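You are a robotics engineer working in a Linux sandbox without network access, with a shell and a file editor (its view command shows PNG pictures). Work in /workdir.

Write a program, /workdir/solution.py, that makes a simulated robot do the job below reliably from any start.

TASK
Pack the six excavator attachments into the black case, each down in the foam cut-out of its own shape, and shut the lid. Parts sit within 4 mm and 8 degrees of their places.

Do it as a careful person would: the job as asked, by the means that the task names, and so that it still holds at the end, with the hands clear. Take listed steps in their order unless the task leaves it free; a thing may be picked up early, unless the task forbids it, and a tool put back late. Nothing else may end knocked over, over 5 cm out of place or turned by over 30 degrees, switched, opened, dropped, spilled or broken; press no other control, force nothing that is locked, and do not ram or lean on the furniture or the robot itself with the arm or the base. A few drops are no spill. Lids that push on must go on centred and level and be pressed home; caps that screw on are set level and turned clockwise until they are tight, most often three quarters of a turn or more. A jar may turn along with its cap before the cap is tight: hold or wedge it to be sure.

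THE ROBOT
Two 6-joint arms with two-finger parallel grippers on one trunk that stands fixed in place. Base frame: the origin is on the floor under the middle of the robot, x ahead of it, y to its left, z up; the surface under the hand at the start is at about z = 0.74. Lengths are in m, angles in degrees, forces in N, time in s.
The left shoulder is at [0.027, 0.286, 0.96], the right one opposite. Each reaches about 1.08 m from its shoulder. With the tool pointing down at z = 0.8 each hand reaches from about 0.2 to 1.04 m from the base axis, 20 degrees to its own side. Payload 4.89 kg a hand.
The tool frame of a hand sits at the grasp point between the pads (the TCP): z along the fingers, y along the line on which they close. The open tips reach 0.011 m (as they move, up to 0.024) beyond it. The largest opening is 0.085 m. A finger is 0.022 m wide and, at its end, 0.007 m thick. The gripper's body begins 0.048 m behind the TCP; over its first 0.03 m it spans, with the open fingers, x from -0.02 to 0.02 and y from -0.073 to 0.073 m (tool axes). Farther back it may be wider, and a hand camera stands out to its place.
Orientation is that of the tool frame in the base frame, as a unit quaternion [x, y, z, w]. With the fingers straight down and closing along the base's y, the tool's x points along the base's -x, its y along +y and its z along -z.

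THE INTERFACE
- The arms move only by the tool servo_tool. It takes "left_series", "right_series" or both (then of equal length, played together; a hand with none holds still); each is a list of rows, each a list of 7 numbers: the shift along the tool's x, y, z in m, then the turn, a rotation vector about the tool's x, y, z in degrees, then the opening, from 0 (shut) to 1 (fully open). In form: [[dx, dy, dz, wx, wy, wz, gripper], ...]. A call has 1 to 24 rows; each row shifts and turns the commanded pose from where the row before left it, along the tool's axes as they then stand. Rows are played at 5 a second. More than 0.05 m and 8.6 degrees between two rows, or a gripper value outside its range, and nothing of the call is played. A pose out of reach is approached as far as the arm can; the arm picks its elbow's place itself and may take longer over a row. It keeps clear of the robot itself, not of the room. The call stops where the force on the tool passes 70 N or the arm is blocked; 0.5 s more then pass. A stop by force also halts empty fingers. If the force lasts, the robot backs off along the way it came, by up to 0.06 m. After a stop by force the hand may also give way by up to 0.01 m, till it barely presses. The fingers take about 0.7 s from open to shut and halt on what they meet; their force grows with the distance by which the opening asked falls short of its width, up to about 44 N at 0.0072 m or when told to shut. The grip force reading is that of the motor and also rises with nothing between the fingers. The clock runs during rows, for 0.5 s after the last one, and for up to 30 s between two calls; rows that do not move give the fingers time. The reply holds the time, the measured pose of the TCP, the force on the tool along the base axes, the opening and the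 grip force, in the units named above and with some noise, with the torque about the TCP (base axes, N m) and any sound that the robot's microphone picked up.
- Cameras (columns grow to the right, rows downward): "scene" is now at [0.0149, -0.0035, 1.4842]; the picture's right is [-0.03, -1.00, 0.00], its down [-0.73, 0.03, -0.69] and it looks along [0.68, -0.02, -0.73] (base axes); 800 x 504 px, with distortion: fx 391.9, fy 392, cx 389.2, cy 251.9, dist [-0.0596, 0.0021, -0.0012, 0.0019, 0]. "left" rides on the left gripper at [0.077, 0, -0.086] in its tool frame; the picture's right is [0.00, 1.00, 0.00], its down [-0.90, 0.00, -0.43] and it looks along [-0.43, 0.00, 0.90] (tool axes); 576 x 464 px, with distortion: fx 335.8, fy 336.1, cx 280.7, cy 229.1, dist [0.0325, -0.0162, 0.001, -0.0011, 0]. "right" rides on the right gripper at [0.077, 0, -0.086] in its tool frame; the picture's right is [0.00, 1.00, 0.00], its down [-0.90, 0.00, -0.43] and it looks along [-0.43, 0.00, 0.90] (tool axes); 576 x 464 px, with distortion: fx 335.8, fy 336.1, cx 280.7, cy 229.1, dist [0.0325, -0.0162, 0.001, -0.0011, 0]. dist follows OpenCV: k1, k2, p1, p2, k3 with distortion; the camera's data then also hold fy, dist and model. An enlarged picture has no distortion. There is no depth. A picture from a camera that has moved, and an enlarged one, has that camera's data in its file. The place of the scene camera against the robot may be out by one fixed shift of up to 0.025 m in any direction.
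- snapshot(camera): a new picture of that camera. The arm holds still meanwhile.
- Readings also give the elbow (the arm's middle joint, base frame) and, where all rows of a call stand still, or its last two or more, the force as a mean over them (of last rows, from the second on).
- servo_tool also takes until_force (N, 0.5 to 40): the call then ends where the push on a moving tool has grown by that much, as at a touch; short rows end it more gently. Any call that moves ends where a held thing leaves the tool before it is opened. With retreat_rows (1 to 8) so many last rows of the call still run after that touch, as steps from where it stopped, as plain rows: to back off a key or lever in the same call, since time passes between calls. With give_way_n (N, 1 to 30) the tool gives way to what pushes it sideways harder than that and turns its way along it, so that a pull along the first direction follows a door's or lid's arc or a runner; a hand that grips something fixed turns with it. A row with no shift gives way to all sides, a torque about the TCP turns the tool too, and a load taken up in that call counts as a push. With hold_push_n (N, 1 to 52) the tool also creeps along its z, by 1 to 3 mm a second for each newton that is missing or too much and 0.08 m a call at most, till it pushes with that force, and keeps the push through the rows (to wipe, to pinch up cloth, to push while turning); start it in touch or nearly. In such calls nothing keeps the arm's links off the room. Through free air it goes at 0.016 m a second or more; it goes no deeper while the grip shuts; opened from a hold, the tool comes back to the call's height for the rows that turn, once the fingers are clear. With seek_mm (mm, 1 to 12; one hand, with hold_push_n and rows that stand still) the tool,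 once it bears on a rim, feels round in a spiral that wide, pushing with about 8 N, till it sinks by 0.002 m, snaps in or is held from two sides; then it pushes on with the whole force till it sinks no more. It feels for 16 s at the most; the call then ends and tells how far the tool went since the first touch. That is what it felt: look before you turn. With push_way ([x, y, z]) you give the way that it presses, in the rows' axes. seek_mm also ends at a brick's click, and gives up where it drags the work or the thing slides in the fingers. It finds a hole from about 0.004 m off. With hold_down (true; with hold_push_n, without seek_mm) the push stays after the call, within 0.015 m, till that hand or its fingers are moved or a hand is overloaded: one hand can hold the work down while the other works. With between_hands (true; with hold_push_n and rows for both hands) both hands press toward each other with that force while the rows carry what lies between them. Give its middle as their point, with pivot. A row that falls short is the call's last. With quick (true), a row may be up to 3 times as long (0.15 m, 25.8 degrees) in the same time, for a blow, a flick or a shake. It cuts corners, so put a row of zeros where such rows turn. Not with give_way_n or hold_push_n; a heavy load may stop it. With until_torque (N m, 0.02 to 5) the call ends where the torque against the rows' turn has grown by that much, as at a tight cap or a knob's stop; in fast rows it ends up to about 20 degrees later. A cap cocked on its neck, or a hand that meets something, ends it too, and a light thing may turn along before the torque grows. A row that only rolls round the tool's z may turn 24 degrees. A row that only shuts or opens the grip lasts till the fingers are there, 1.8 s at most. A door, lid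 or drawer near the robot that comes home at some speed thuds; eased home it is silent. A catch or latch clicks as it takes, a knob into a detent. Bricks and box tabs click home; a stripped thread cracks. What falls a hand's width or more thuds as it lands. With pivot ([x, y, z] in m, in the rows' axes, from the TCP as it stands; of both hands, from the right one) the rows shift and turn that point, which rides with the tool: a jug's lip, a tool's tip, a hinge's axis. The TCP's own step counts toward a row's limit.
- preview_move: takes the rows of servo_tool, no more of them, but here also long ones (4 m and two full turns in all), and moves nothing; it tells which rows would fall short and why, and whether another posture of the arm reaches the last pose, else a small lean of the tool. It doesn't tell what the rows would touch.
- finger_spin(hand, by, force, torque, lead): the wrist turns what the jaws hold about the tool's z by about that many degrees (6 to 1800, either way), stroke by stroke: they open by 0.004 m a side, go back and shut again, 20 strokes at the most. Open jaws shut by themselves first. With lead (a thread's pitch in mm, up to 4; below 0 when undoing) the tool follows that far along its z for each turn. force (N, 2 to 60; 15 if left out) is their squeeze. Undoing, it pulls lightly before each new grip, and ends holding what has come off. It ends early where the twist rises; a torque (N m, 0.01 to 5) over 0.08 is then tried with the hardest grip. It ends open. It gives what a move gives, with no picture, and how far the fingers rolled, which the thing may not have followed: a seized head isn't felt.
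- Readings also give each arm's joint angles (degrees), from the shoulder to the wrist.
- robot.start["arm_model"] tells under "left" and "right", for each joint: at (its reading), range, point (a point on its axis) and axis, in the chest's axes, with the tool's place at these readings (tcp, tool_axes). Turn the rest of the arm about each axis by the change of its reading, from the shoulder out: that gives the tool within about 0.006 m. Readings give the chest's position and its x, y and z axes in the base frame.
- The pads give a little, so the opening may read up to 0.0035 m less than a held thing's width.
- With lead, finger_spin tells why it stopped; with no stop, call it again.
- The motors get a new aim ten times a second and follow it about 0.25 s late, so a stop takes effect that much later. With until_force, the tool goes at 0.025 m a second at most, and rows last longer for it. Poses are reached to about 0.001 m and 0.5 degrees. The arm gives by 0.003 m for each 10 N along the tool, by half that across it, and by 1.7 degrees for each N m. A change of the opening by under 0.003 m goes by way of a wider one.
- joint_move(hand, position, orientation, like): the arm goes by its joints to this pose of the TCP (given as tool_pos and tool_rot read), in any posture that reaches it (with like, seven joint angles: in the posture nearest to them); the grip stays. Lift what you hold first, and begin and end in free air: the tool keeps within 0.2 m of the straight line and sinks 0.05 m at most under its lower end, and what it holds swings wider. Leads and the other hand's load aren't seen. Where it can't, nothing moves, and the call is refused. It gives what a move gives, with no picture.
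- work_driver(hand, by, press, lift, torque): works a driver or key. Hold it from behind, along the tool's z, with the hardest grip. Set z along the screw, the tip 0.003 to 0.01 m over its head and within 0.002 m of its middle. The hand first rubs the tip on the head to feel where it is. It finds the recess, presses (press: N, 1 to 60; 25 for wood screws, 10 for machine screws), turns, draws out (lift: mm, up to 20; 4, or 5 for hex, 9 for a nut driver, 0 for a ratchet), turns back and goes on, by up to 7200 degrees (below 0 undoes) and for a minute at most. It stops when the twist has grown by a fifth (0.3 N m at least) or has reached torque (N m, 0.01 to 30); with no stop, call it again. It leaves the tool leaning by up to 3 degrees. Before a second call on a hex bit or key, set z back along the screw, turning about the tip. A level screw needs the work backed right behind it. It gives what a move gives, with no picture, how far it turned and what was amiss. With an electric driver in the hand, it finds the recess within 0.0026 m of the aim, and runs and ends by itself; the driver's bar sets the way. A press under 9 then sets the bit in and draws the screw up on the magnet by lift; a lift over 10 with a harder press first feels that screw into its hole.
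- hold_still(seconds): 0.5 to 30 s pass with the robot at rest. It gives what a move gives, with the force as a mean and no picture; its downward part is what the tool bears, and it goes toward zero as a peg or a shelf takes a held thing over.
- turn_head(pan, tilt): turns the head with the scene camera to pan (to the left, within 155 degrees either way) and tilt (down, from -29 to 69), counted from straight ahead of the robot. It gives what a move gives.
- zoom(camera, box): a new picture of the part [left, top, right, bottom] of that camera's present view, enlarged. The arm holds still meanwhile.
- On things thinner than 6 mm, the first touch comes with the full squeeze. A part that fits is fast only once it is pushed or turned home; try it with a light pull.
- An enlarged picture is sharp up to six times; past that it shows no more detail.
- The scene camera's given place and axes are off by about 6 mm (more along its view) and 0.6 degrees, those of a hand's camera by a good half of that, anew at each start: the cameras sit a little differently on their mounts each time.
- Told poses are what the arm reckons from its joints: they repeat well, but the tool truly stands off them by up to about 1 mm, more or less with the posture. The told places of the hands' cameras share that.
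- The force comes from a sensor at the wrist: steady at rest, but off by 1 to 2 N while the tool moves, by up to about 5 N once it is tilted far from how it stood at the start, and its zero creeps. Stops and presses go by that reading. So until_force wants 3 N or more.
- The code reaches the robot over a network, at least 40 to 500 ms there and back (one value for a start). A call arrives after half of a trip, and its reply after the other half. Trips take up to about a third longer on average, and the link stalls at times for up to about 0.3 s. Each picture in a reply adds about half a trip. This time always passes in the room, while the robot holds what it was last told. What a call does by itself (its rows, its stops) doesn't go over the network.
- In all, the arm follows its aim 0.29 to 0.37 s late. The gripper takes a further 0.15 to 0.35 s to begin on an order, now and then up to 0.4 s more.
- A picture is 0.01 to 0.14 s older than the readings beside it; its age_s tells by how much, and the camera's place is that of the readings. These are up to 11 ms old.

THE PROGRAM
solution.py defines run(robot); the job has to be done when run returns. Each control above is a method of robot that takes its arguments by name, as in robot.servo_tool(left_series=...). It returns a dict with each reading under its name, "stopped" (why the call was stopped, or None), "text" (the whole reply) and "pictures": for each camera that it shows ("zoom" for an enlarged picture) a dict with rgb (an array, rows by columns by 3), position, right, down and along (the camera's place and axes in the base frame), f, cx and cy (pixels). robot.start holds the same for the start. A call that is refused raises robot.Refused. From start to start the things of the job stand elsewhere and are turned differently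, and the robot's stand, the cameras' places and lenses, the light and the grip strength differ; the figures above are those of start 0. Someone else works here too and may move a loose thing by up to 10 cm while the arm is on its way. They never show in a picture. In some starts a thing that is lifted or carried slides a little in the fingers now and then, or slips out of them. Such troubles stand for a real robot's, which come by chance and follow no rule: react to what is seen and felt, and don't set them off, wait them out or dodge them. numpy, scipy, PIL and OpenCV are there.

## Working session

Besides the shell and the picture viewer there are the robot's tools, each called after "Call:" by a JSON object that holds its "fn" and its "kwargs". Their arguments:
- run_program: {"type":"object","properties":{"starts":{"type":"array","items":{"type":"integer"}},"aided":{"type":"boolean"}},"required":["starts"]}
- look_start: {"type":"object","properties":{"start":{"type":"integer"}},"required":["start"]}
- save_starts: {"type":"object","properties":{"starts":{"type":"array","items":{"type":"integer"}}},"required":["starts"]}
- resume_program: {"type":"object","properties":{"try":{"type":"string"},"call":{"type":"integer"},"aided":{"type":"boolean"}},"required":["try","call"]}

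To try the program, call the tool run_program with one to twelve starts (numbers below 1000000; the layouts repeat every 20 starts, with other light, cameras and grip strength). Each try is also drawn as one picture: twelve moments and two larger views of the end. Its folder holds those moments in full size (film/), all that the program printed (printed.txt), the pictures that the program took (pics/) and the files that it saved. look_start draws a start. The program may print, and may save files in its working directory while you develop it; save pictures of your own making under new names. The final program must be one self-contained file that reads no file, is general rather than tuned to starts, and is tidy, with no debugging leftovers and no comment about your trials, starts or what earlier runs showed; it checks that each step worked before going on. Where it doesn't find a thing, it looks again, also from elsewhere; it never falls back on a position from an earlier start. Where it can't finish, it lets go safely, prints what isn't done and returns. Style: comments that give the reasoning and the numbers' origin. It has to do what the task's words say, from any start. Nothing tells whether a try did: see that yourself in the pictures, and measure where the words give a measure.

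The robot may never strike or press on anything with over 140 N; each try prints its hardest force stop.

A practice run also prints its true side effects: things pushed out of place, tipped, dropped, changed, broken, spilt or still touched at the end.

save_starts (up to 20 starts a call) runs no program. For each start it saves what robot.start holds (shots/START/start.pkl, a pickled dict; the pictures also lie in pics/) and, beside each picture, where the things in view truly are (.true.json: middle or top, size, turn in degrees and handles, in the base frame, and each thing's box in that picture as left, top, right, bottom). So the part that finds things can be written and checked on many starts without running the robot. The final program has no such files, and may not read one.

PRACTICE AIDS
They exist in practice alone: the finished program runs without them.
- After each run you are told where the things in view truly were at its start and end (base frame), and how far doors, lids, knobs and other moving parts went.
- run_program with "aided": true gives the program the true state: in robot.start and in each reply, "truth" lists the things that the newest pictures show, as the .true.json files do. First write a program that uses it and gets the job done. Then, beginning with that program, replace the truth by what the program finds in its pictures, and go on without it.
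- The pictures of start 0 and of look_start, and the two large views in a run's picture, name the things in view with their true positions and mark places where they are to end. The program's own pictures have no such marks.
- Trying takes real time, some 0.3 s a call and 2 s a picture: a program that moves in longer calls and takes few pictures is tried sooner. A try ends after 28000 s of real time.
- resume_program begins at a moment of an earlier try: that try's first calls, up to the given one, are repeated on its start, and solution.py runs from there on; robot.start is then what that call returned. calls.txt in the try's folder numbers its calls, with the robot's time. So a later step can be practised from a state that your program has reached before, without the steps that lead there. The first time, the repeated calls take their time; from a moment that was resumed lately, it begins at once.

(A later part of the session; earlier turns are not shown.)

```bash
cd /workdir && cat dev/build.sh && wc -l src/*.py dev/debug.py && cat src/00_head.py src/10_geometry.py
```

```text
#!/bin/bash
cd /workdir
if [ "$1" = final ]; then cat src/*.py > solution.py; else cat src/*.py dev/debug.py $1 > solution.py; fi
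python3 -m py_compile solution.py && wc -l solution.py
    1 src/00_head.py
  288 src/10_geometry.py
  347 src/20_vision.py
  123 src/30_arm.py
  153 src/40_motion.py
  394 src/50_job.py
   65 dev/debug.py
 1371 total
"""Packs six excavator attachments into their foam cut-outs and shuts the case."""
import itertools
from collections import namedtuple

import cv2
import numpy as np
from scipy.optimize import least_squares
from scipy.sparse.csgraph import dijkstra
from scipy.spatial.transform import Rotation

MM = 0.001
HANDS = ("left", "right")
TABLE_Z = 0.74  # from the job's description; the case's measured foot refines it


# ------------------------------------------------------------------ frames

def frame(R=None, p=(0, 0, 0)):
    T = np.eye(4)
    T[:3, 3] = p
    if R is not None:
        T[:3, :3] = R
    return T


def shift(x=0.0, y=0.0, z=0.0):
    return frame(p=(x, y, z))


def turn(axis, degrees):
    return frame(Rotation.from_euler(axis, degrees, degrees=True).as_matrix())


def flat(x, y, z, yaw):
    return shift(x, y, z) @ turn("z", yaw)


def twist(v):
    """The frame for six small numbers: a shift in m and a rotation vector in rad."""
    return frame(Rotation.from_rotvec(v[3:]).as_matrix(), v[:3])


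def untwist(T):
    return np.r_[T[:3, 3], Rotation.from_matrix(T[:3, :3]).as_rotvec()]


def inv(T):
    return frame(T[:3, :3].T, -T[:3, :3].T @ T[:3, 3])


def carry(T, points):
    return np.asarray(points) @ T[:3, :3].T + T[:3, 3]


def unit(v):
    return v / np.maximum(np.linalg.norm(v, axis=-1, keepdims=True), 1e-12)


def yaw_of(T):
    return np.degrees(np.arctan2(T[1, 0], T[0, 0]))


def tilt_of(T):
    return np.degrees(np.arccos(np.clip(T[2, 2], -1, 1)))


def wrap(degrees):
    return (degrees + 180) % 360 - 180


def apart(A, B):
    """Distance (m) and angle (degrees) between two frames."""
    cosine = (np.trace(A[:3, :3].T @ B[:3, :3]) - 1) / 2
    return np.linalg.norm(A[:3, 3] - B[:3, 3]), np.degrees(np.arccos(np.clip(cosine, -1, 1)))


# ------------------------------------------------------------------ shapes
# All sizes of things are in mm. They were measured by fitting these outlines
# to enlarged hand-camera pictures taken from many sides; good to about 0.3 mm.

def ring(x, y, r, n=12, start=0.0):
    a = np.radians(start + np.arange(n) * 360 / n)
    return np.c_[x + r * np.cos(a), y + r * np.sin(a)]


def rect(x0, x1, y0, y1):
    return [(x0, y0), (x1, y0), (x1, y1), (x0, y1)]


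def rounded(x0, x1, y0, y1, r=3.5):
    centres = [(x1 - r, y1 - r), (x0 + r, y1 - r), (x0 + r, y0 + r), (x1 - r, y0 + r)]
    return np.vstack([ring(x, y, r, 8, 90 * k)[:3] for k, (x, y) in enumerate(centres)])


def anticlockwise(outline):
    p = np.array(outline, float)
    q = np.roll(p, -1, 0)
    return p if (p[:, 0] * q[:, 1] - p[:, 1] * q[:, 0]).sum() > 0 else p[::-1]


def within(outline, points):
    a, b = outline, np.roll(outline, -1, 0)
    x, y = points[:, :1], points[:, 1:2]
    cross = a[:, 0] + (b[:, 0] - a[:, 0]) * (y - a[:, 1]) / (b[:, 1] - a[:, 1] + 1e-12)
    return (((a[:, 1] > y) != (b[:, 1] > y)) & (x < cross)).sum(1) % 2 == 1


def along_edges(A, B, step):
    """Points every step along the edges A-B: their edge numbers, places and directions."""
    counts = np.maximum(1, np.round(np.linalg.norm(B - A, axis=1) / step).astype(int))
    edge = np.repeat(np.arange(len(A)), counts)
    t = np.concatenate([(np.arange(n) + 0.5) / n for n in counts])
    return edge, A[edge] + (B - A)[edge] * t[:, None], unit(B - A)[edge]


class Prism:
    """A convex outline drawn out along an axis. Painted ones bear the part's own colour."""

    def __init__(self, axis, lo, hi, outline, painted=True):
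        p = anticlockwise(outline)
        n = len(p)
        d = np.roll(p, -1, 0) - p
        order = {"z": [0, 1, 2], "y": [0, 2, 1], "x": [2, 0, 1]}[axis]
        heights = np.repeat(sorted((lo, hi)), n)
        self.painted = painted
        self.corners = np.c_[np.r_[p, p], heights][:, order] * MM
        sides = unit(np.c_[d[:, 1], -d[:, 0], np.zeros(n)])
        self.normals = np.r_[sides, [[0, 0, -1], [0, 0, 1]]][:, order]
        self.offsets = (self.normals @ self.corners.T).max(1)
        i, j = np.arange(n), (np.arange(n) + 1) % n
        # Each edge: its two corners and the two faces that meet in it.
        self.edges = np.r_[np.c_[i, j, i, 0 * i + n], np.c_[i + n, j + n, i, 0 * i + n + 1], np.c_[j, j + n, i, j]]

    def hides(self, points, eye, grow):
        room = self.offsets + grow - points @ self.normals.T
        rate = (eye - points) @ self.normals.T
        t = room / np.where(np.abs(rate) < 1e-12, 1e-12, rate)
        return np.where(rate < -1e-12, t, 0).max(1) < np.where(rate >= -1e-12, t, 1).min(1)


class Shape:
    """A thing made of prisms, with points along its edges for fitting it to pictures."""

    def __init__(self, prisms, step=1.2 * MM):
        self.prisms = prisms
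        self.corners = np.vstack([p.corners for p in prisms])
        A, B = (np.vstack([p.corners[p.edges[:, k]] for p in prisms]) for k in (0, 1))
        edge, self.points, self.ways = along_edges(A, B, step)
        self.faces = [np.vstack([p.normals[p.edges[:, k]] for p in prisms])[edge] for k in (2, 3)]
        self.sharp = (self.faces[0] * self.faces[1]).sum(1) < 0.75  # facets of round things make no edge

    def hides(self, points, eye, grow):
        hidden = np.zeros(len(points), bool)
        for prism in self.prisms:
            hidden |= prism.hides(points, eye, grow)
        return hidden

    def edges(self, eye):
        """The edges seen from eye: points, directions, weights, and the sign of their contrast (0: any)."""
        a, b = (((eye - self.points) * face).sum(1) > 0 for face in self.faces)
        i = np.flatnonzero((a != b) | (a & b & self.sharp))
        i = i[~self.hides(self.points[i], eye, -0.3 * MM)]
        # Outlines show more surely than creases between two faces of one colour.
        return self.points[i], self.ways[i], np.where((a != b)[i], 1.0, 0.5), np.zeros(len(i))


def mirrored(half):
    return half + [(-x, z) for x, z in half[::-1]]


def bracket(middle, inner, outer, cheek, pins, painted=True):
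    """Two cheeks, one over the other, with steel pins through them."""
    return ([Prism("z", middle + s * inner, middle + s * outer, cheek, painted) for s in (1, -1)]
            + [Prism("z", middle - outer - 1, middle + outer + 1, ring(x, y, 3.05), False) for x, y in pins])


BREAKER = Shape(
    bracket(16, 10.2, 13.7, rounded(-70.1, -56.9, -18.7, 18.7), [(-64.3, 11), (-64.3, -11)], False)
    + [Prism("z", 0.3, 31.7, rect(-56.9, -52.3, -21.9, 21.9), False),
       Prism("z", 1, 31, [(-52.3, 16.8), (9.4, 16.8), (29.6, 9.6), (29.6, -9.6), (9.4, -16.8), (-52.3, -16.8)]),
       Prism("x", 29.6, 35.7, ring(0, 16, 6.9), False),
       Prism("x", 35.7, 61.7, ring(0, 16, 4.1), False),
       Prism("y", -1, 1, [(61.7, 12), (70, 15), (70, 17), (61.7, 20)], False),
       Prism("z", 30, 32, rect(-38.4, -6.3, -6.1, 6.1), False)]
    + [Prism("z", 30, 32.8, ring(x, y, 2.1, 6), False) for x in (-44.3, -22.4, 1.6) for y in (12, -12)])

RIPPER = Shape(
    bracket(16.2, 12.1, 15.7, rounded(-47, -34, -12.9, 22.7), [(-41.1, 15.9), (-41.1, -6.1)])
    + [Prism("z", 0.4, 32, rect(-34, -28.3, -14.9, 24.6)),
       Prism("z", 4.9, 27.5, [(-28.3, -7.1), (9.7, 3), (14.1, 21.8), (-28.3, 22.8)]),
       Prism("z", 4.9, 27.5, [(9.7, 3), (28.1, -4.1), (39.6, 7.7), (14.1, 21.8)]),
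       Prism("z", 0.6, 31.8, [(-28.3, -3.3), (7.9, 6.5), (9.7, 17.9), (-28.3, 18.9)]),
       Prism("z", 9.4, 23, [(28.1, -4.1), (43.7, -24.9), (46.5, -23.2), (39.6, 7.7)], False)])

BUCKET = Shape(
    bracket(17, 8, 11.8, rounded(-36.5, -5.1, 19.1, 28.8, 3), [(-30.8, 24), (-10.8, 24)])
    + [Prism("z", 0.2, 33.8, [(-43.9, 0.1), (-39.9, -18.5), (-23.2, -29.2), (31.1, -29.2), (23.4, -16.4),
                              (-8.9, 19.1), (-33.6, 19.1)])]
    + [Prism("z", z - 3.4, z + 3.4, [(25.9, -29.3), (45, -28.7), (45, -27.7), (25.9, -23.2)], False)
       for z in (4.5, 17, 29.5)])

COUPLER = Shape(
    bracket(15.8, 10.7, 15.3,
            [(-25.9, -10), (19.7, -10), (23, -9), (25, -6.6), (28.2, 1.7), (28.7, 5.4), (27.4, 8.4), (19, 17.5),
             (15.8, 20), (12.2, 20.9), (-14.1, 20.9), (-17.5, 19.9), (-19.5, 17), (-28.6, -6.5), (-28.5, -9)],
            [(-11.1, 14), (10.9, 14)])
    + [Prism("z", 3.6, 28, [(-25.9, -10), (-23.9, -20.8), (-11.2, -20.8), (-15.1, -10)]),
       Prism("z", 3.6, 28, [(6.9, -10), (9, -20.8), (21.6, -20.8), (17.8, -10)]),
       Prism("z", 5.1, 26.5, rect(-19.5, 18.3, -6.6, 7.6), False)])

COMPACTOR = Shape(
    [Prism("y", -22.9, 22.9, mirrored([(29.9, 0.3), (36.8, 5.3), (36.1, 7.2)]), False),
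     Prism("z", 31.4, 34.2, rect(-19.9, 19.9, -21.8, 21.8))]
    + [prism for s in (1, -1) for prism in (
        Prism("y", s * 18.9, s * 21.8, mirrored([(27.5, 9.1), (19.9, 34.2)])),
        Prism("y", s * 9.1, s * 12.8, rounded(-16.8, 16.8, 34.2, 46.1)),
        Prism("y", -13.8, 13.8, ring(s * 11, 40.3, 3.05), False))])

MAGNET = Shape([Prism("z", 2.6, 21.7, ring(0, 0, 27, 32)), Prism("z", 0, 2.6, ring(0, 0, 26.5, 32), False),
                Prism("z", 21, 36.8, ring(0, 0, 11.05, 20)), Prism("z", 36, 43, ring(0, 0, 4.05), False)])

# The case's frame: origin on the table under its middle, x along the hinge, y towards the hinge.
FLOOR, FOAM, RIM = 12.2, 27.9, 32.0  # heights of the cut-outs' floor, the foam's top and the rim
RIM_OUTSIDE, RIM_INSIDE = (150.5, 105.5), (143.4, 98.5)  # half lengths
CUT_OUTS = {name: anticlockwise(outline) * MM for name, outline in {
    "breaker": [(-131.5, 35.3), (-127.9, 31.9), (-118.7, 31.9), (-118.7, 28.6), (-110.5, 28.6), (-110.5, 33.6),
                (-49.8, 33.6), (-28.5, 41), (-28.5, 43.6), (-22.5, 43.6), (-22.5, 46.6), (11.5, 46.6),
                (11.5, 57.5), (-22.5, 57.5), (-22.5, 60.5), (-28.5, 60.5), (-28.5, 63.1), (-49.8, 70.5),
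                (-110.5, 70.5), (-110.5, 75.5), (-118.7, 75.5), (-118.7, 72.2), (-127.9, 72.2), (-131.5, 68.8)],
    "bucket": [(33.9, 49), (38.7, 29), (56.2, 18.3), (126.5, 18.9), (126.5, 22.4), (108.6, 26.7), (103.9, 34.3),
               (74.3, 66.8), (76.2, 69.4), (76.3, 76.1), (72.9, 79.5), (45.3, 79.5), (41.9, 76.6), (41.8, 69.8),
               (43.8, 67.1)],
    "ripper": [(-119.2, -84), (-115.8, -87.4), (-83.9, -87.4), (-80.8, -84), (-80.8, -74.6), (-78.6, -74.6),
               (-78.6, -65.5), (-86.9, -65.5), (-96.5, -29.1), (-89.9, -12), (-68.1, 4.7), (-71.5, 9.7),
               (-104, 2.3), (-118.5, -24.6), (-119.5, -65.5), (-121.5, -65.5), (-121.5, -74.6), (-119.2, -74.6)],
    "compactor": rect(-51.5, -2.5, -83.5, -6.5),
    "magnet": ring(40, -55, 29.05, 16, 11.25),
    "coupler": [(91.6, -61.4), (93.7, -66.8), (120, -77), (124.4, -76.9), (124.9, -74.4), (136.5, -72.1),
                (136.5, -56.2), (125.6, -59.4), (125.6, -41.3), (136.5, -39.1), (136.5, -23.1), (125.6, -26.8),
                (123.7, -21.4), (110.6, -16.4), (105.4, -17.5), (93.7, -28.4), (91.6, -33.4)]}.items()}

# The lid's frame: origin on the hinge; at 0 degrees its axes are the case's.
HINGE = shift(0, 108 * MM, RIM * MM)
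LID_OPEN = 100.0  # it rests on its stop
LID_FRONT, LID_THICK = -213.5, 37.5
LIP = (-25, 25, -225, LID_FRONT, 8, 12)  # the finger lip in the middle of the lid's front


def box(x0, x1, y0, y1, z0, z1):
    return Prism("z", z0, z1, rect(x0, x1, y0, y1))


LID = Shape([box(-150.5, 150.5, LID_FRONT, -2.5, 0, LID_THICK), box(*LIP)], 3 * MM)
# It is a shallow tray, and the fingers' knuckles may reach into it: top, four walls, lip and latches.
LID_BOXES = [box(-150.5, 150.5, LID_FRONT, -2.5, 24, LID_THICK), box(*LIP),
             box(-150.5, 150.5, LID_FRONT, -206, 0, 24), box(-150.5, 150.5, -10, -2.5, 0, 24),
             box(-150.5, -143, LID_FRONT, -2.5, 0, 24), box(143, 150.5, LID_FRONT, -2.5, 0, 24),
             box(-104, -78, -216.5, LID_FRONT, 0, 17), box(78, 104, -216.5, LID_FRONT, 0, 17)]
BASE_BOXES = [box(-150.5, 150.5, -105.5, 105.5, 0, FOAM),
              box(-150.5, 150.5, -108.5, -98.5, 0, RIM), box(-150.5, 150.5, 98.5, 111, 0, RIM),
              box(-150.5, -143.4, -105.5, 105.5, 0, RIM), box(143.4, 150.5, -105.5, 105.5, 0, RIM)]
BASE = Shape(BASE_BOXES, 1.0)


def lid_frame(case, degrees=LID_OPEN):
    return case @ HINGE @ turn("x", -degrees)


# A grip in a part's frame (mm): where the middle between the fingertips goes, the direction in which
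# the fingers close, the width between them, and a penalty for a less sure hold. The tips stay 19 mm
# or more over the part's foot, since the cut-outs are 15.7 mm deep and have no room for fingers.
Grip = namedtuple("Grip", "x y z direction width penalty")
# seat: where the part's outline has the same 1.5 mm of room all round in its cut-out.
# turns: the turns about its upright that leave it the same.
Part = namedtuple("Part", "name shape colour seat turns grips")
PARTS = [
    Part("compactor", COMPACTOR, "orange", flat(-27 * MM, -45 * MM, FLOOR * MM, 90), (0, 180),
         [Grip(0, 0, 22, 90, 43.6, 0), Grip(0, 0, 22, 0, 39.8, 2)]),
    Part("breaker", BREAKER, "yellow", flat(-59.8 * MM, 52.05 * MM, FLOOR * MM, 0), (0,),
         [Grip(-16, 0, 19, 90, 33.6, 0), Grip(-2, 0, 19, 90, 33.6, 1), Grip(-32, 0, 19, 90, 33.6, 1)]),
    Part("bucket", BUCKET, "grey", flat(79.7 * MM, 49.2 * MM, FLOOR * MM, 0), (0,),
         [Grip(-15.5, -0.2, 19.5, 90, 58, 0), Grip(-20.5, -3, 21, 42.3, 48.3, 2)]),
    Part("ripper", RIPPER, "red", flat(-95.1 * MM, -38.8 * MM, FLOOR * MM, 90), (0,),
         [Grip(-31.1, 4.85, 19, 90, 39.5, 0), Grip(7.7, 10.8, 18.5, 88.7, 22.5, 1)]),
    Part("coupler", COUPLER, "blue", flat(114.1 * MM, -46.9 * MM, FLOOR * MM, 90), (0,),
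         [Grip(1.7, 3.6, 20, -21.1, 50, 0), Grip(10.5, 0.05, 22, 90, 41.7, 2), Grip(-12.5, 0.05, 22, 90, 41.7, 2)]),
    Part("magnet", MAGNET, "green", flat(40 * MM, -55 * MM, FLOOR * MM, 0), tuple(range(0, 360, 30)),
         [Grip(0, 0, 27, 0, 22.1, 0)]),
]
```

```bash
cd /workdir && cat src/20_vision.py
```

```text
# ------------------------------------------------------------------ pictures

def told_pose(picture):
    axes = np.c_[picture["right"], picture["down"], picture["along"]]
    return frame(Rotation.from_matrix(axes).as_matrix(), picture["position"])


class Camera:
    """A camera's lens, its told place on its carrier, and the measured correction of that place."""

    def __init__(self, name, picture, carrier=np.eye(4)):
        self.name = name
        self.f, self.centre = picture["f"], np.array([picture["cx"], picture["cy"]])
        self.size = np.array(picture["rgb"].shape[1::-1])
        self.mount = inv(carrier) @ told_pose(picture)
        self.fix = np.eye(4)

    def pixels(self, carrier, points):
        p = carry(inv(carrier @ self.mount), points)
        return p[:, :2] / np.maximum(p[:, 2:], 0.02) * self.f + self.centre

    def box(self, carrier, points):
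        """The part of the picture that holds these points; all of it if they are None or out of sight."""
        if points is not None:
            pixels = self.pixels(carrier, points)
            lo, hi = np.clip(pixels.min(0) - 12, 0, self.size), np.clip(pixels.max(0) + 12, 0, self.size)
            if (hi - lo).min() > 50:
                return np.r_[lo, hi].astype(int).tolist()
        return [0, 0, *self.size.tolist()]


class View:
    """An enlarged picture (these have no distortion). own lists what of the robot stands in it."""

    def __init__(self, picture, camera, own=()):
        self.camera, self.own = camera, list(own)
        self.rgb, self.told = picture["rgb"], told_pose(picture)
        self.f, self.centre = picture["f"], np.array([picture["cx"], picture["cy"]])
        self.size = np.array(self.rgb.shape[1::-1])
        # The square root evens out the contrast of edges in light and in shade.
        self.smooth = cv2.GaussianBlur(np.sqrt(self.rgb.astype(np.float32) / 255 + 0.01), (0, 0), 0.7)
        self.wood = wood_tone(tones(self.rgb[::4, ::4]))

    @property
    def pose(self):
        return self.told @ self.camera.fix

    def pixels(self, seen):
        """Pixels of points given in the camera's frame, and whether they are in the picture."""
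        pixels = seen[:, :2] / np.maximum(seen[:, 2:], 1e-3) * self.f + self.centre
        return pixels, ((pixels > 3) & (pixels < self.size - 4)).all(1) & (seen[:, 2] > 0.02)

    def find_edges(self, pixels, normals, signs, reach):
        """How far along its normal, within reach pixels, each point has an edge, and how strong that is."""
        steps = np.arange(-reach - 1, reach + 1.01, 0.5)
        lines = pixels[:, None] + normals[:, None] * steps[:, None]
        tangents = (normals[:, ::-1] * (1, -1))[:, None]
        profile = sum(cv2.remap(self.smooth, (lines + k * tangents).astype(np.float32), None, cv2.INTER_LINEAR,
                                borderMode=cv2.BORDER_REPLICATE) for k in range(-2, 3)) / 5
        slope, steps = profile[:, 2:] - profile[:, :-2], steps[2:-2]
        contrast = np.sqrt((slope ** 2).mean(2)) * (signs[:, None] * slope.sum(2) >= 0)
        before, peak, after = contrast[:, :-2], contrast[:, 1:-1], contrast[:, 2:]
        # 0.006 is just above the grain; a near edge is preferred to a somewhat stronger one farther off.
        merit = ((peak > before) & (peak >= after) & (peak > 0.006)) * peak ** 0.7 * np.exp(-1.65 * (steps / reach) ** 2)
        best = np.arange(len(pixels)), merit.argmax(1)
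        a, b, c = before[best], peak[best], after[best]
        offset = steps[best[1]] + 0.25 * (a - c) / np.minimum(a - 2 * b + c, -1e-9)
        return np.where(merit[best] > 0, offset, 0), np.minimum(1, b / 0.035) * (merit[best] > 0)


# Colours are told by log(R/G) and log(B/G), which shade does not change. The paints' hues (degrees,
# in that plane, about grey), their tolerance and their least strength were read off pictures.
PAINTS = {"red": (-9, 17, 0.45), "orange": (-47, 17, 0.7), "yellow": (-80, 15, 0.8), "green": (-146, 30, 0.35),
          "blue": (130, 30, 0.3)}
WOOD_TO_GREY = np.array([-0.11, 0.26])


def tones(rgb):
    r, g, b = np.moveaxis(np.log(rgb.astype(np.float32) + 4), -1, 0)
    return np.stack([r - g, b - g, g], -1)


def wood_tone(tone):
    """The table's tone in a picture; it stands in for the camera's white balance and exposure."""
    wood = (np.abs(tone[..., 0] - 0.13) < 0.14) & (np.abs(tone[..., 1] + 0.31) < 0.16) & (tone[..., 2] > 4.2)
    return np.median(tone[wood], 0) if wood.mean() > 0.03 else np.r_[-WOOD_TO_GREY, 5.2]


def coloured(rgb, wood, colour):
    tone = tones(rgb) - wood
    off_grey = tone[..., :2] - WOOD_TO_GREY
    strength = np.linalg.norm(off_grey, axis=-1)
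    if colour == "grey":  # nearer to grey than to the wood, or darker than any shadow on it
        nearer = tone[..., :2] @ WOOD_TO_GREY > 0.5 * WOOD_TO_GREY @ WOOD_TO_GREY
        return (nearer & (strength < 0.3) & (tone[..., 2] < -0.15)) | ((strength < 0.3) & (tone[..., 2] < -1.1))
    hue, tolerance, least = PAINTS[colour]
    return (np.abs(wrap(np.degrees(np.arctan2(off_grey[..., 1], off_grey[..., 0])) - hue)) < tolerance) & (strength > least)


class Plan:
    """A picture redrawn from straight above, true to scale on the level z. Rows run along y."""

    def __init__(self, view, middle, half, z, cell, blockers=()):
        self.eye, self.z, self.cell = view.pose[:3, 3], z, cell
        self.corner = np.asarray(middle)[:2] - half
        x, y = np.meshgrid(*(self.corner[k] + np.arange(0, 2 * np.resize(half, 2)[k], cell) for k in (0, 1)))
        pixels, shown = view.pixels(carry(inv(view.pose), np.c_[x.ravel(), y.ravel(), np.full(x.size, z)]))
        self.rgb = cv2.remap(cv2.blur(view.rgb, (3, 3)), pixels.reshape(*x.shape, 2).astype(np.float32), None, cv2.INTER_LINEAR)
        hidden = np.zeros(x.shape, np.float32)
        for pose, shape in view.own + list(blockers):
            hidden += self.shadow(pose, shape.prisms, self.corner, x.shape)
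        self.known = shown.reshape(x.shape) & (cv2.blur(hidden, (3, 3)) == 0)

    def cells(self, points, corner):
        """Where points appear on the level, in cells from corner."""
        d = points - self.eye
        return (self.eye[:2] + d[:, :2] * (self.z - self.eye[2]) / np.minimum(d[:, 2:], -0.003) - corner) / self.cell

    def shadow(self, pose, prisms, corner, size):
        mask = np.zeros(size, np.float32)
        for prism in prisms:
            hull = cv2.convexHull(self.cells(carry(pose, prism.corners), corner).astype(np.float32))
            cv2.fillConvexPoly(mask, np.round(hull * 8).astype(np.int32), 1.0, shift=3)
        return mask


def overlap(image, template):
    return cv2.matchTemplate(image.astype(np.float32), template.astype(np.float32), cv2.TM_CCORR)


def leading(candidates, count, angle=20, distance=0.02):
    """The best few of (score, pose) that differ from each other."""
    kept = []
    for score, pose in sorted(candidates, key=lambda c: -c[0]):
        if all(d > distance or a > angle for d, a in (apart(pose, other) for _, other in kept)):
            kept.append((score, pose))
            if len(kept) == count:
                break
    return kept


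# ------------------------------------------------------------------ fitting shapes to edges

class Foam:
    """The edges of the open case: its rim and the cut-outs that are still empty."""

    def __init__(self, names):
        self.names = list(names)
        loops = [(CUT_OUTS[name], z, name) for name in self.names for z in (FOAM, FLOOR)]
        loops += [(np.array(rect(-x, x, -y, y)) * MM, RIM, name)
                  for name, (x, y) in (("inside", RIM_INSIDE), ("outside", RIM_OUTSIDE))]
        self.loops = []
        for outline, z, name in loops:
            corners = np.c_[outline, np.full(len(outline), z * MM)]
            self.loops.append((name, z, *along_edges(corners, np.roll(corners, -1, 0), 2 * MM)[1:]))

    def edges(self, eye):
        """As Shape.edges. Going out of a loop it gets darker from a cut-out's light floor, and lighter
        from its wall to the foam's top and from the foam to the rim."""
        found = []
        for name, z, points, ways in self.loops:
            rise = (eye - points) / (eye - points)[:, 2:]
            outward = rise[:, 0] * ways[:, 1] - rise[:, 1] * ways[:, 0]  # above 0: seen from outside the loop
            if name == "inside":
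                seen, sign = outward > 0.02, 1
            elif name == "outside":
                seen, sign = outward < -0.02, 0
            elif z == FLOOR:
                seen, sign = (outward < -0.08) & within(CUT_OUTS[name], points + rise * (FOAM - FLOOR) * MM), -1
            else:
                seen, sign = (outward > 0.02) | (outward < -0.1), -np.sign(outward)
            found.append((points[seen], ways[seen], np.ones(seen.sum()), (sign + 0 * outward)[seen]))
        return tuple(np.concatenate(column) for column in zip(*found))


def visible_edges(eye, shape, pose, blockers):
    """The shape's edges that blockers, a list of (pose, shape), leave in sight."""
    edges = shape.edges(carry(inv(pose), eye))
    free = np.ones(len(edges[0]), bool)
    for where, blocker in blockers:
        free[free] = ~blocker.hides(carry(inv(where) @ pose, edges[0][free]), carry(inv(where), eye), 1.5 * MM)
    return [column[free] for column in edges]


def spread(mm, degrees):
    return np.r_[np.resize(mm, 3) * MM, np.radians(np.resize(degrees, 3))]


# support: the share of its edges in sight that the picture bears out (0.6 to 0.9 where a thing is, under
# 0.45 where it is not); seen: how many edge points are in sight.
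Fit = namedtuple("Fit", "pose support seen")


def fit(view, shape, guess, freedom, reach, blockers=(), axes=None):
    """Lays a shape's edges on a picture's. It may move by about freedom along and about axes (its own
    if None). The search for edges narrows from reach to 1 mm."""
    axes = guess if axes is None else axes
    to_camera, held, x = inv(view.pose) @ axes, inv(axes) @ guess, np.zeros(6)
    for width in np.r_[np.geomspace(reach, 1 * MM, 1 + int(2.5 * np.log2(reach / MM))), 1 * MM]:
        edges = visible_edges(view.pose[:3, 3], shape, axes @ twist(x) @ held, view.own + list(blockers))
        T = to_camera @ twist(x) @ held
        pixels, shown = view.pixels(carry(T, edges[0]))
        if shown.sum() < 10:
            return Fit(guess, 0.0, 0)
        points, ways, weights, signs, pixels = (column[shown] for column in (*edges, pixels))
        normals = unit(view.pixels(carry(T, points + 1e-4 * ways))[0] - pixels)[:, ::-1] * (-1, 1)
        pixel = np.median(carry(T, points)[:, 2]) / view.f  # a pixel's size at the shape
        offsets, strengths = view.find_edges(pixels, normals, signs, max(2.5, width / pixel))
        slopes = np.array([((view.pixels(carry(to_camera @ twist(x + dx) @ held, points))[0] - pixels) * normals).sum(1)
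                           for dx in np.eye(6) * 1e-6]).T * pixel / 1e-6
        dx = np.zeros(6)
        for _ in range(4):
            # Neighbouring points err alike, so each counts as good to 0.5 mm only; far misses fade out.
            misses = slopes @ dx - offsets * pixel
            w = weights * strengths / (1 + (misses / max(0.45 * width, pixel)) ** 2) ** 2 / max(0.5 * MM, pixel) ** 2
            dx = np.linalg.solve((slopes.T * w) @ slopes + np.diag(freedom ** -2.0),
                                 slopes.T @ (w * offsets * pixel) - x / freedom ** 2)
        x = x + dx
    borne = weights * strengths * (np.abs(misses) < max(0.6 * MM, pixel))
    return Fit(axes @ twist(x) @ held, borne.sum() / max(weights.sum(), 30), len(points))


# ------------------------------------------------------------------ finding things

# The part of the table that the arms reach with the tool pointing down: middle and half lengths.
WORK_MIDDLE, WORK_HALF = np.array([0.72, 0.0]), np.array([0.4, 0.68])


def relief(grey, known, cell):
    """Brightness against that of the surroundings, about 2 cm around."""
    def blur(image):
        return cv2.GaussianBlur(image.astype(np.float32), (0, 0), 0.018 / cell)
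    return np.clip(grey - blur(grey * known) / np.maximum(blur(known), 1e-3), -0.6, 0.6) * known


def find_case(view, foam, table_z, near=None):
    """Looks for the pattern of dark foam, bright rim and light cut-out floors, then fits their edges."""
    cell, half = 3 * MM, 0.2
    middle, reach = (WORK_MIDDLE, np.array([0.5, 0.6])) if near is None else (near[:2, 3], half + 0.14)
    plan = Plan(view, middle, reach, table_z + FOAM * MM, cell)
    image = relief(tones(plan.rgb)[..., 2], plan.known, cell)
    size = (int(2 * half / cell),) * 2
    candidates = []
    for yaw in np.arange(0, 360, 4) if near is None else yaw_of(near) + np.arange(-44, 45, 4):
        case = flat(*middle, table_z, yaw)

        def drawn(outline, z):
            cells = plan.cells(carry(case, np.c_[outline, np.full(len(outline), z * MM)]), middle - half)
            return cv2.fillPoly(np.zeros(size, np.float32), [np.round(cells * 8).astype(np.int32)], 1.0, shift=3)
        whole, inside = (drawn(np.array(rect(-x, x, -y, y)) * MM, RIM) for x, y in (RIM_OUTSIDE, RIM_INSIDE))
        floors = sum(drawn(CUT_OUTS[name], FOAM) * drawn(CUT_OUTS[name], FLOOR) for name in foam.names)
        filled = sum(drawn(CUT_OUTS[name], FOAM) for name in CUT_OUTS if name not in foam.names)
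        window = whole * (1 - filled)
        pattern = relief(whole - inside + 0.7 * floors, window > 0, cell)
        score = overlap(image, pattern) / np.sqrt((overlap(image ** 2, window) + 20) * (pattern ** 2).sum())
        _, best, _, at = cv2.minMaxLoc(score)
        candidates.append((best, flat(*(plan.corner + np.array(at) * cell + half), table_z, yaw)))
    # The height is left free: the head camera's told place may be out by 25 mm.
    fits = [fit(view, foam, pose, spread((20, 20, 20), (0.5, 0.5, 5)), 8 * MM, [(lid_frame(pose), LID)])
            for _, pose in leading(candidates, 3)]
    return max(fits, key=lambda f: f.support * min(f.seen, 400))


def blobs(view, part, z, blockers, middle=WORK_MIDDLE, half=WORK_HALF):
    """Places where the picture has a patch of the part's colour and about its size, largest first."""
    cell = 2.5 * MM
    plan = Plan(view, middle, half, z, cell, blockers)
    mask = (coloured(plan.rgb, view.wood, part.colour) & plan.known).astype(np.uint8)
    mask = cv2.morphologyEx(cv2.morphologyEx(mask, cv2.MORPH_OPEN, np.ones((2, 2))), cv2.MORPH_CLOSE, np.ones((3, 3)))
    _, _, stats, centres = cv2.connectedComponentsWithStats(mask)
    area = stats[1:, cv2.CC_STAT_AREA] * cell ** 2
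    # The parts cover 15 to 70 square cm, by the slant of the view.
    return [plan.corner + centres[1 + i] * cell for i in np.argsort(-area) if 6e-4 < area[i] < 1e-2]


def outline_matches(view, part, place, rests, blockers):
    """Slides the part's outline, in each of the poses rests, over its colour near place: (likeness, pose).
    Likeness is 1 where outline and patch cover each other exactly."""
    cell, half, slack = 1.5 * MM, 0.095, 0.035
    z = np.mean([carry(rest, part.shape.corners)[:, 2].mean() for rest in rests])
    plan = Plan(view, place, half + slack, z, cell, blockers)
    paint, bare = (coloured(plan.rgb, view.wood, colour) & plan.known for colour in (part.colour, "grey"))
    size = (int(2 * half / cell),) * 2
    matches = []
    for rest in rests:
        pose = shift(*place) @ rest
        painted, steel = (plan.shadow(pose, [p for p in part.shape.prisms if p.painted == kind], place - half, size)
                          for kind in (True, False))
        whole = np.maximum(painted, steel)
        if part.colour == "grey":
            painted, steel = whole, 0 * steel
        on_steel = overlap(bare, steel)
        patch = overlap(paint, cv2.dilate(whole, np.ones((21, 21))))  # paint up to 15 mm outside counts against it
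        # What is hidden counts a quarter against it, so that an outline cannot win by lying out of sight.
        outline = overlap(0.25 + 0.75 * plan.known, whole)
        _, best, _, at = cv2.minMaxLoc(2 * (overlap(paint, painted) + on_steel) / (outline + patch + on_steel))
        matches.append((best, shift(*(np.array(at) * cell - slack)) @ pose))
    return matches


Find = namedtuple("Find", "pose likeness support")


def find_part(view, part, place, level, blockers):
    """The part's pose near place, standing as it does in the case, on a surface at the height level."""
    yaws = [0] if len(part.turns) > 2 else np.arange(0, 360 / len(part.turns), 7.5)
    rests = [flat(0, 0, level, yaw) for yaw in yaws]
    matches = leading(outline_matches(view, part, place, rests, blockers), 3)
    finds = []
    for likeness, pose in matches:
        if likeness > max(0.5, matches[0][0] - 0.08):
            result = fit(view, part.shape, pose, spread((8, 8, 0.5), (0.3, 0.3, 8)), 4 * MM, blockers)
            finds.append(Find(result.pose, likeness, result.support))
    return max(finds, key=lambda f: f.likeness + f.support, default=None)


def lid_angle(view, case, angles):
    """The lid's angle, searched around the given ones, and its support."""
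    only_hinge = spread(0.7, (3, 0.1, 0.1))
    best = max((fit(view, LID, lid_frame(case, angle), only_hinge, 5 * MM, [(case, BASE)]) for angle in angles),
               key=lambda f: f.support)
    lid = inv(case) @ best.pose
    return np.degrees(np.arctan2(lid[1, 2], lid[2, 2])), best.support


def calibrate(sightings, table_z):
    """Corrects the hand cameras' places from (view, the case's pose as it found it); gives the case's pose.
    Seen with the hand turned various ways, the case stays put only if the correction is right."""
    cameras = list(dict.fromkeys(view.camera for view, _ in sightings))
    seen = [inv(view.pose) @ pose for view, pose in sightings]
    middle = np.mean([pose[:3, 3] for _, pose in sightings], 0)
    # Upright views cannot tell the table's height from a camera's, so the given height stands
    # unless they differ from it by more than the camera can be off.
    guess = flat(*middle[:2], table_z if abs(middle[2] - table_z) < 0.01 else middle[2], yaw_of(sightings[0][1]))

    def misfit(x):
        case, fixes = guess @ twist(x[:6]), x[6:].reshape(-1, 6)
        errors = [untwist(inv(case) @ view.told @ twist(fixes[cameras.index(view.camera)]) @ pose)
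                  for (view, _), pose in zip(sightings, seen)]
        return np.r_[x[:6] / spread((50, 50, 0.3), (0.03, 0.03, 10)), (fixes / spread(3, 0.4)).ravel(),
                     (np.array(errors) / spread(0.5, 0.12)).ravel()]
    x = least_squares(misfit, np.zeros(6 + 6 * len(cameras)), loss="soft_l1", f_scale=2, x_scale=0.003).x
    for camera, fix in zip(cameras, x[6:].reshape(-1, 6)):
        camera.fix = twist(fix)
    return guess @ twist(x[:6])
```

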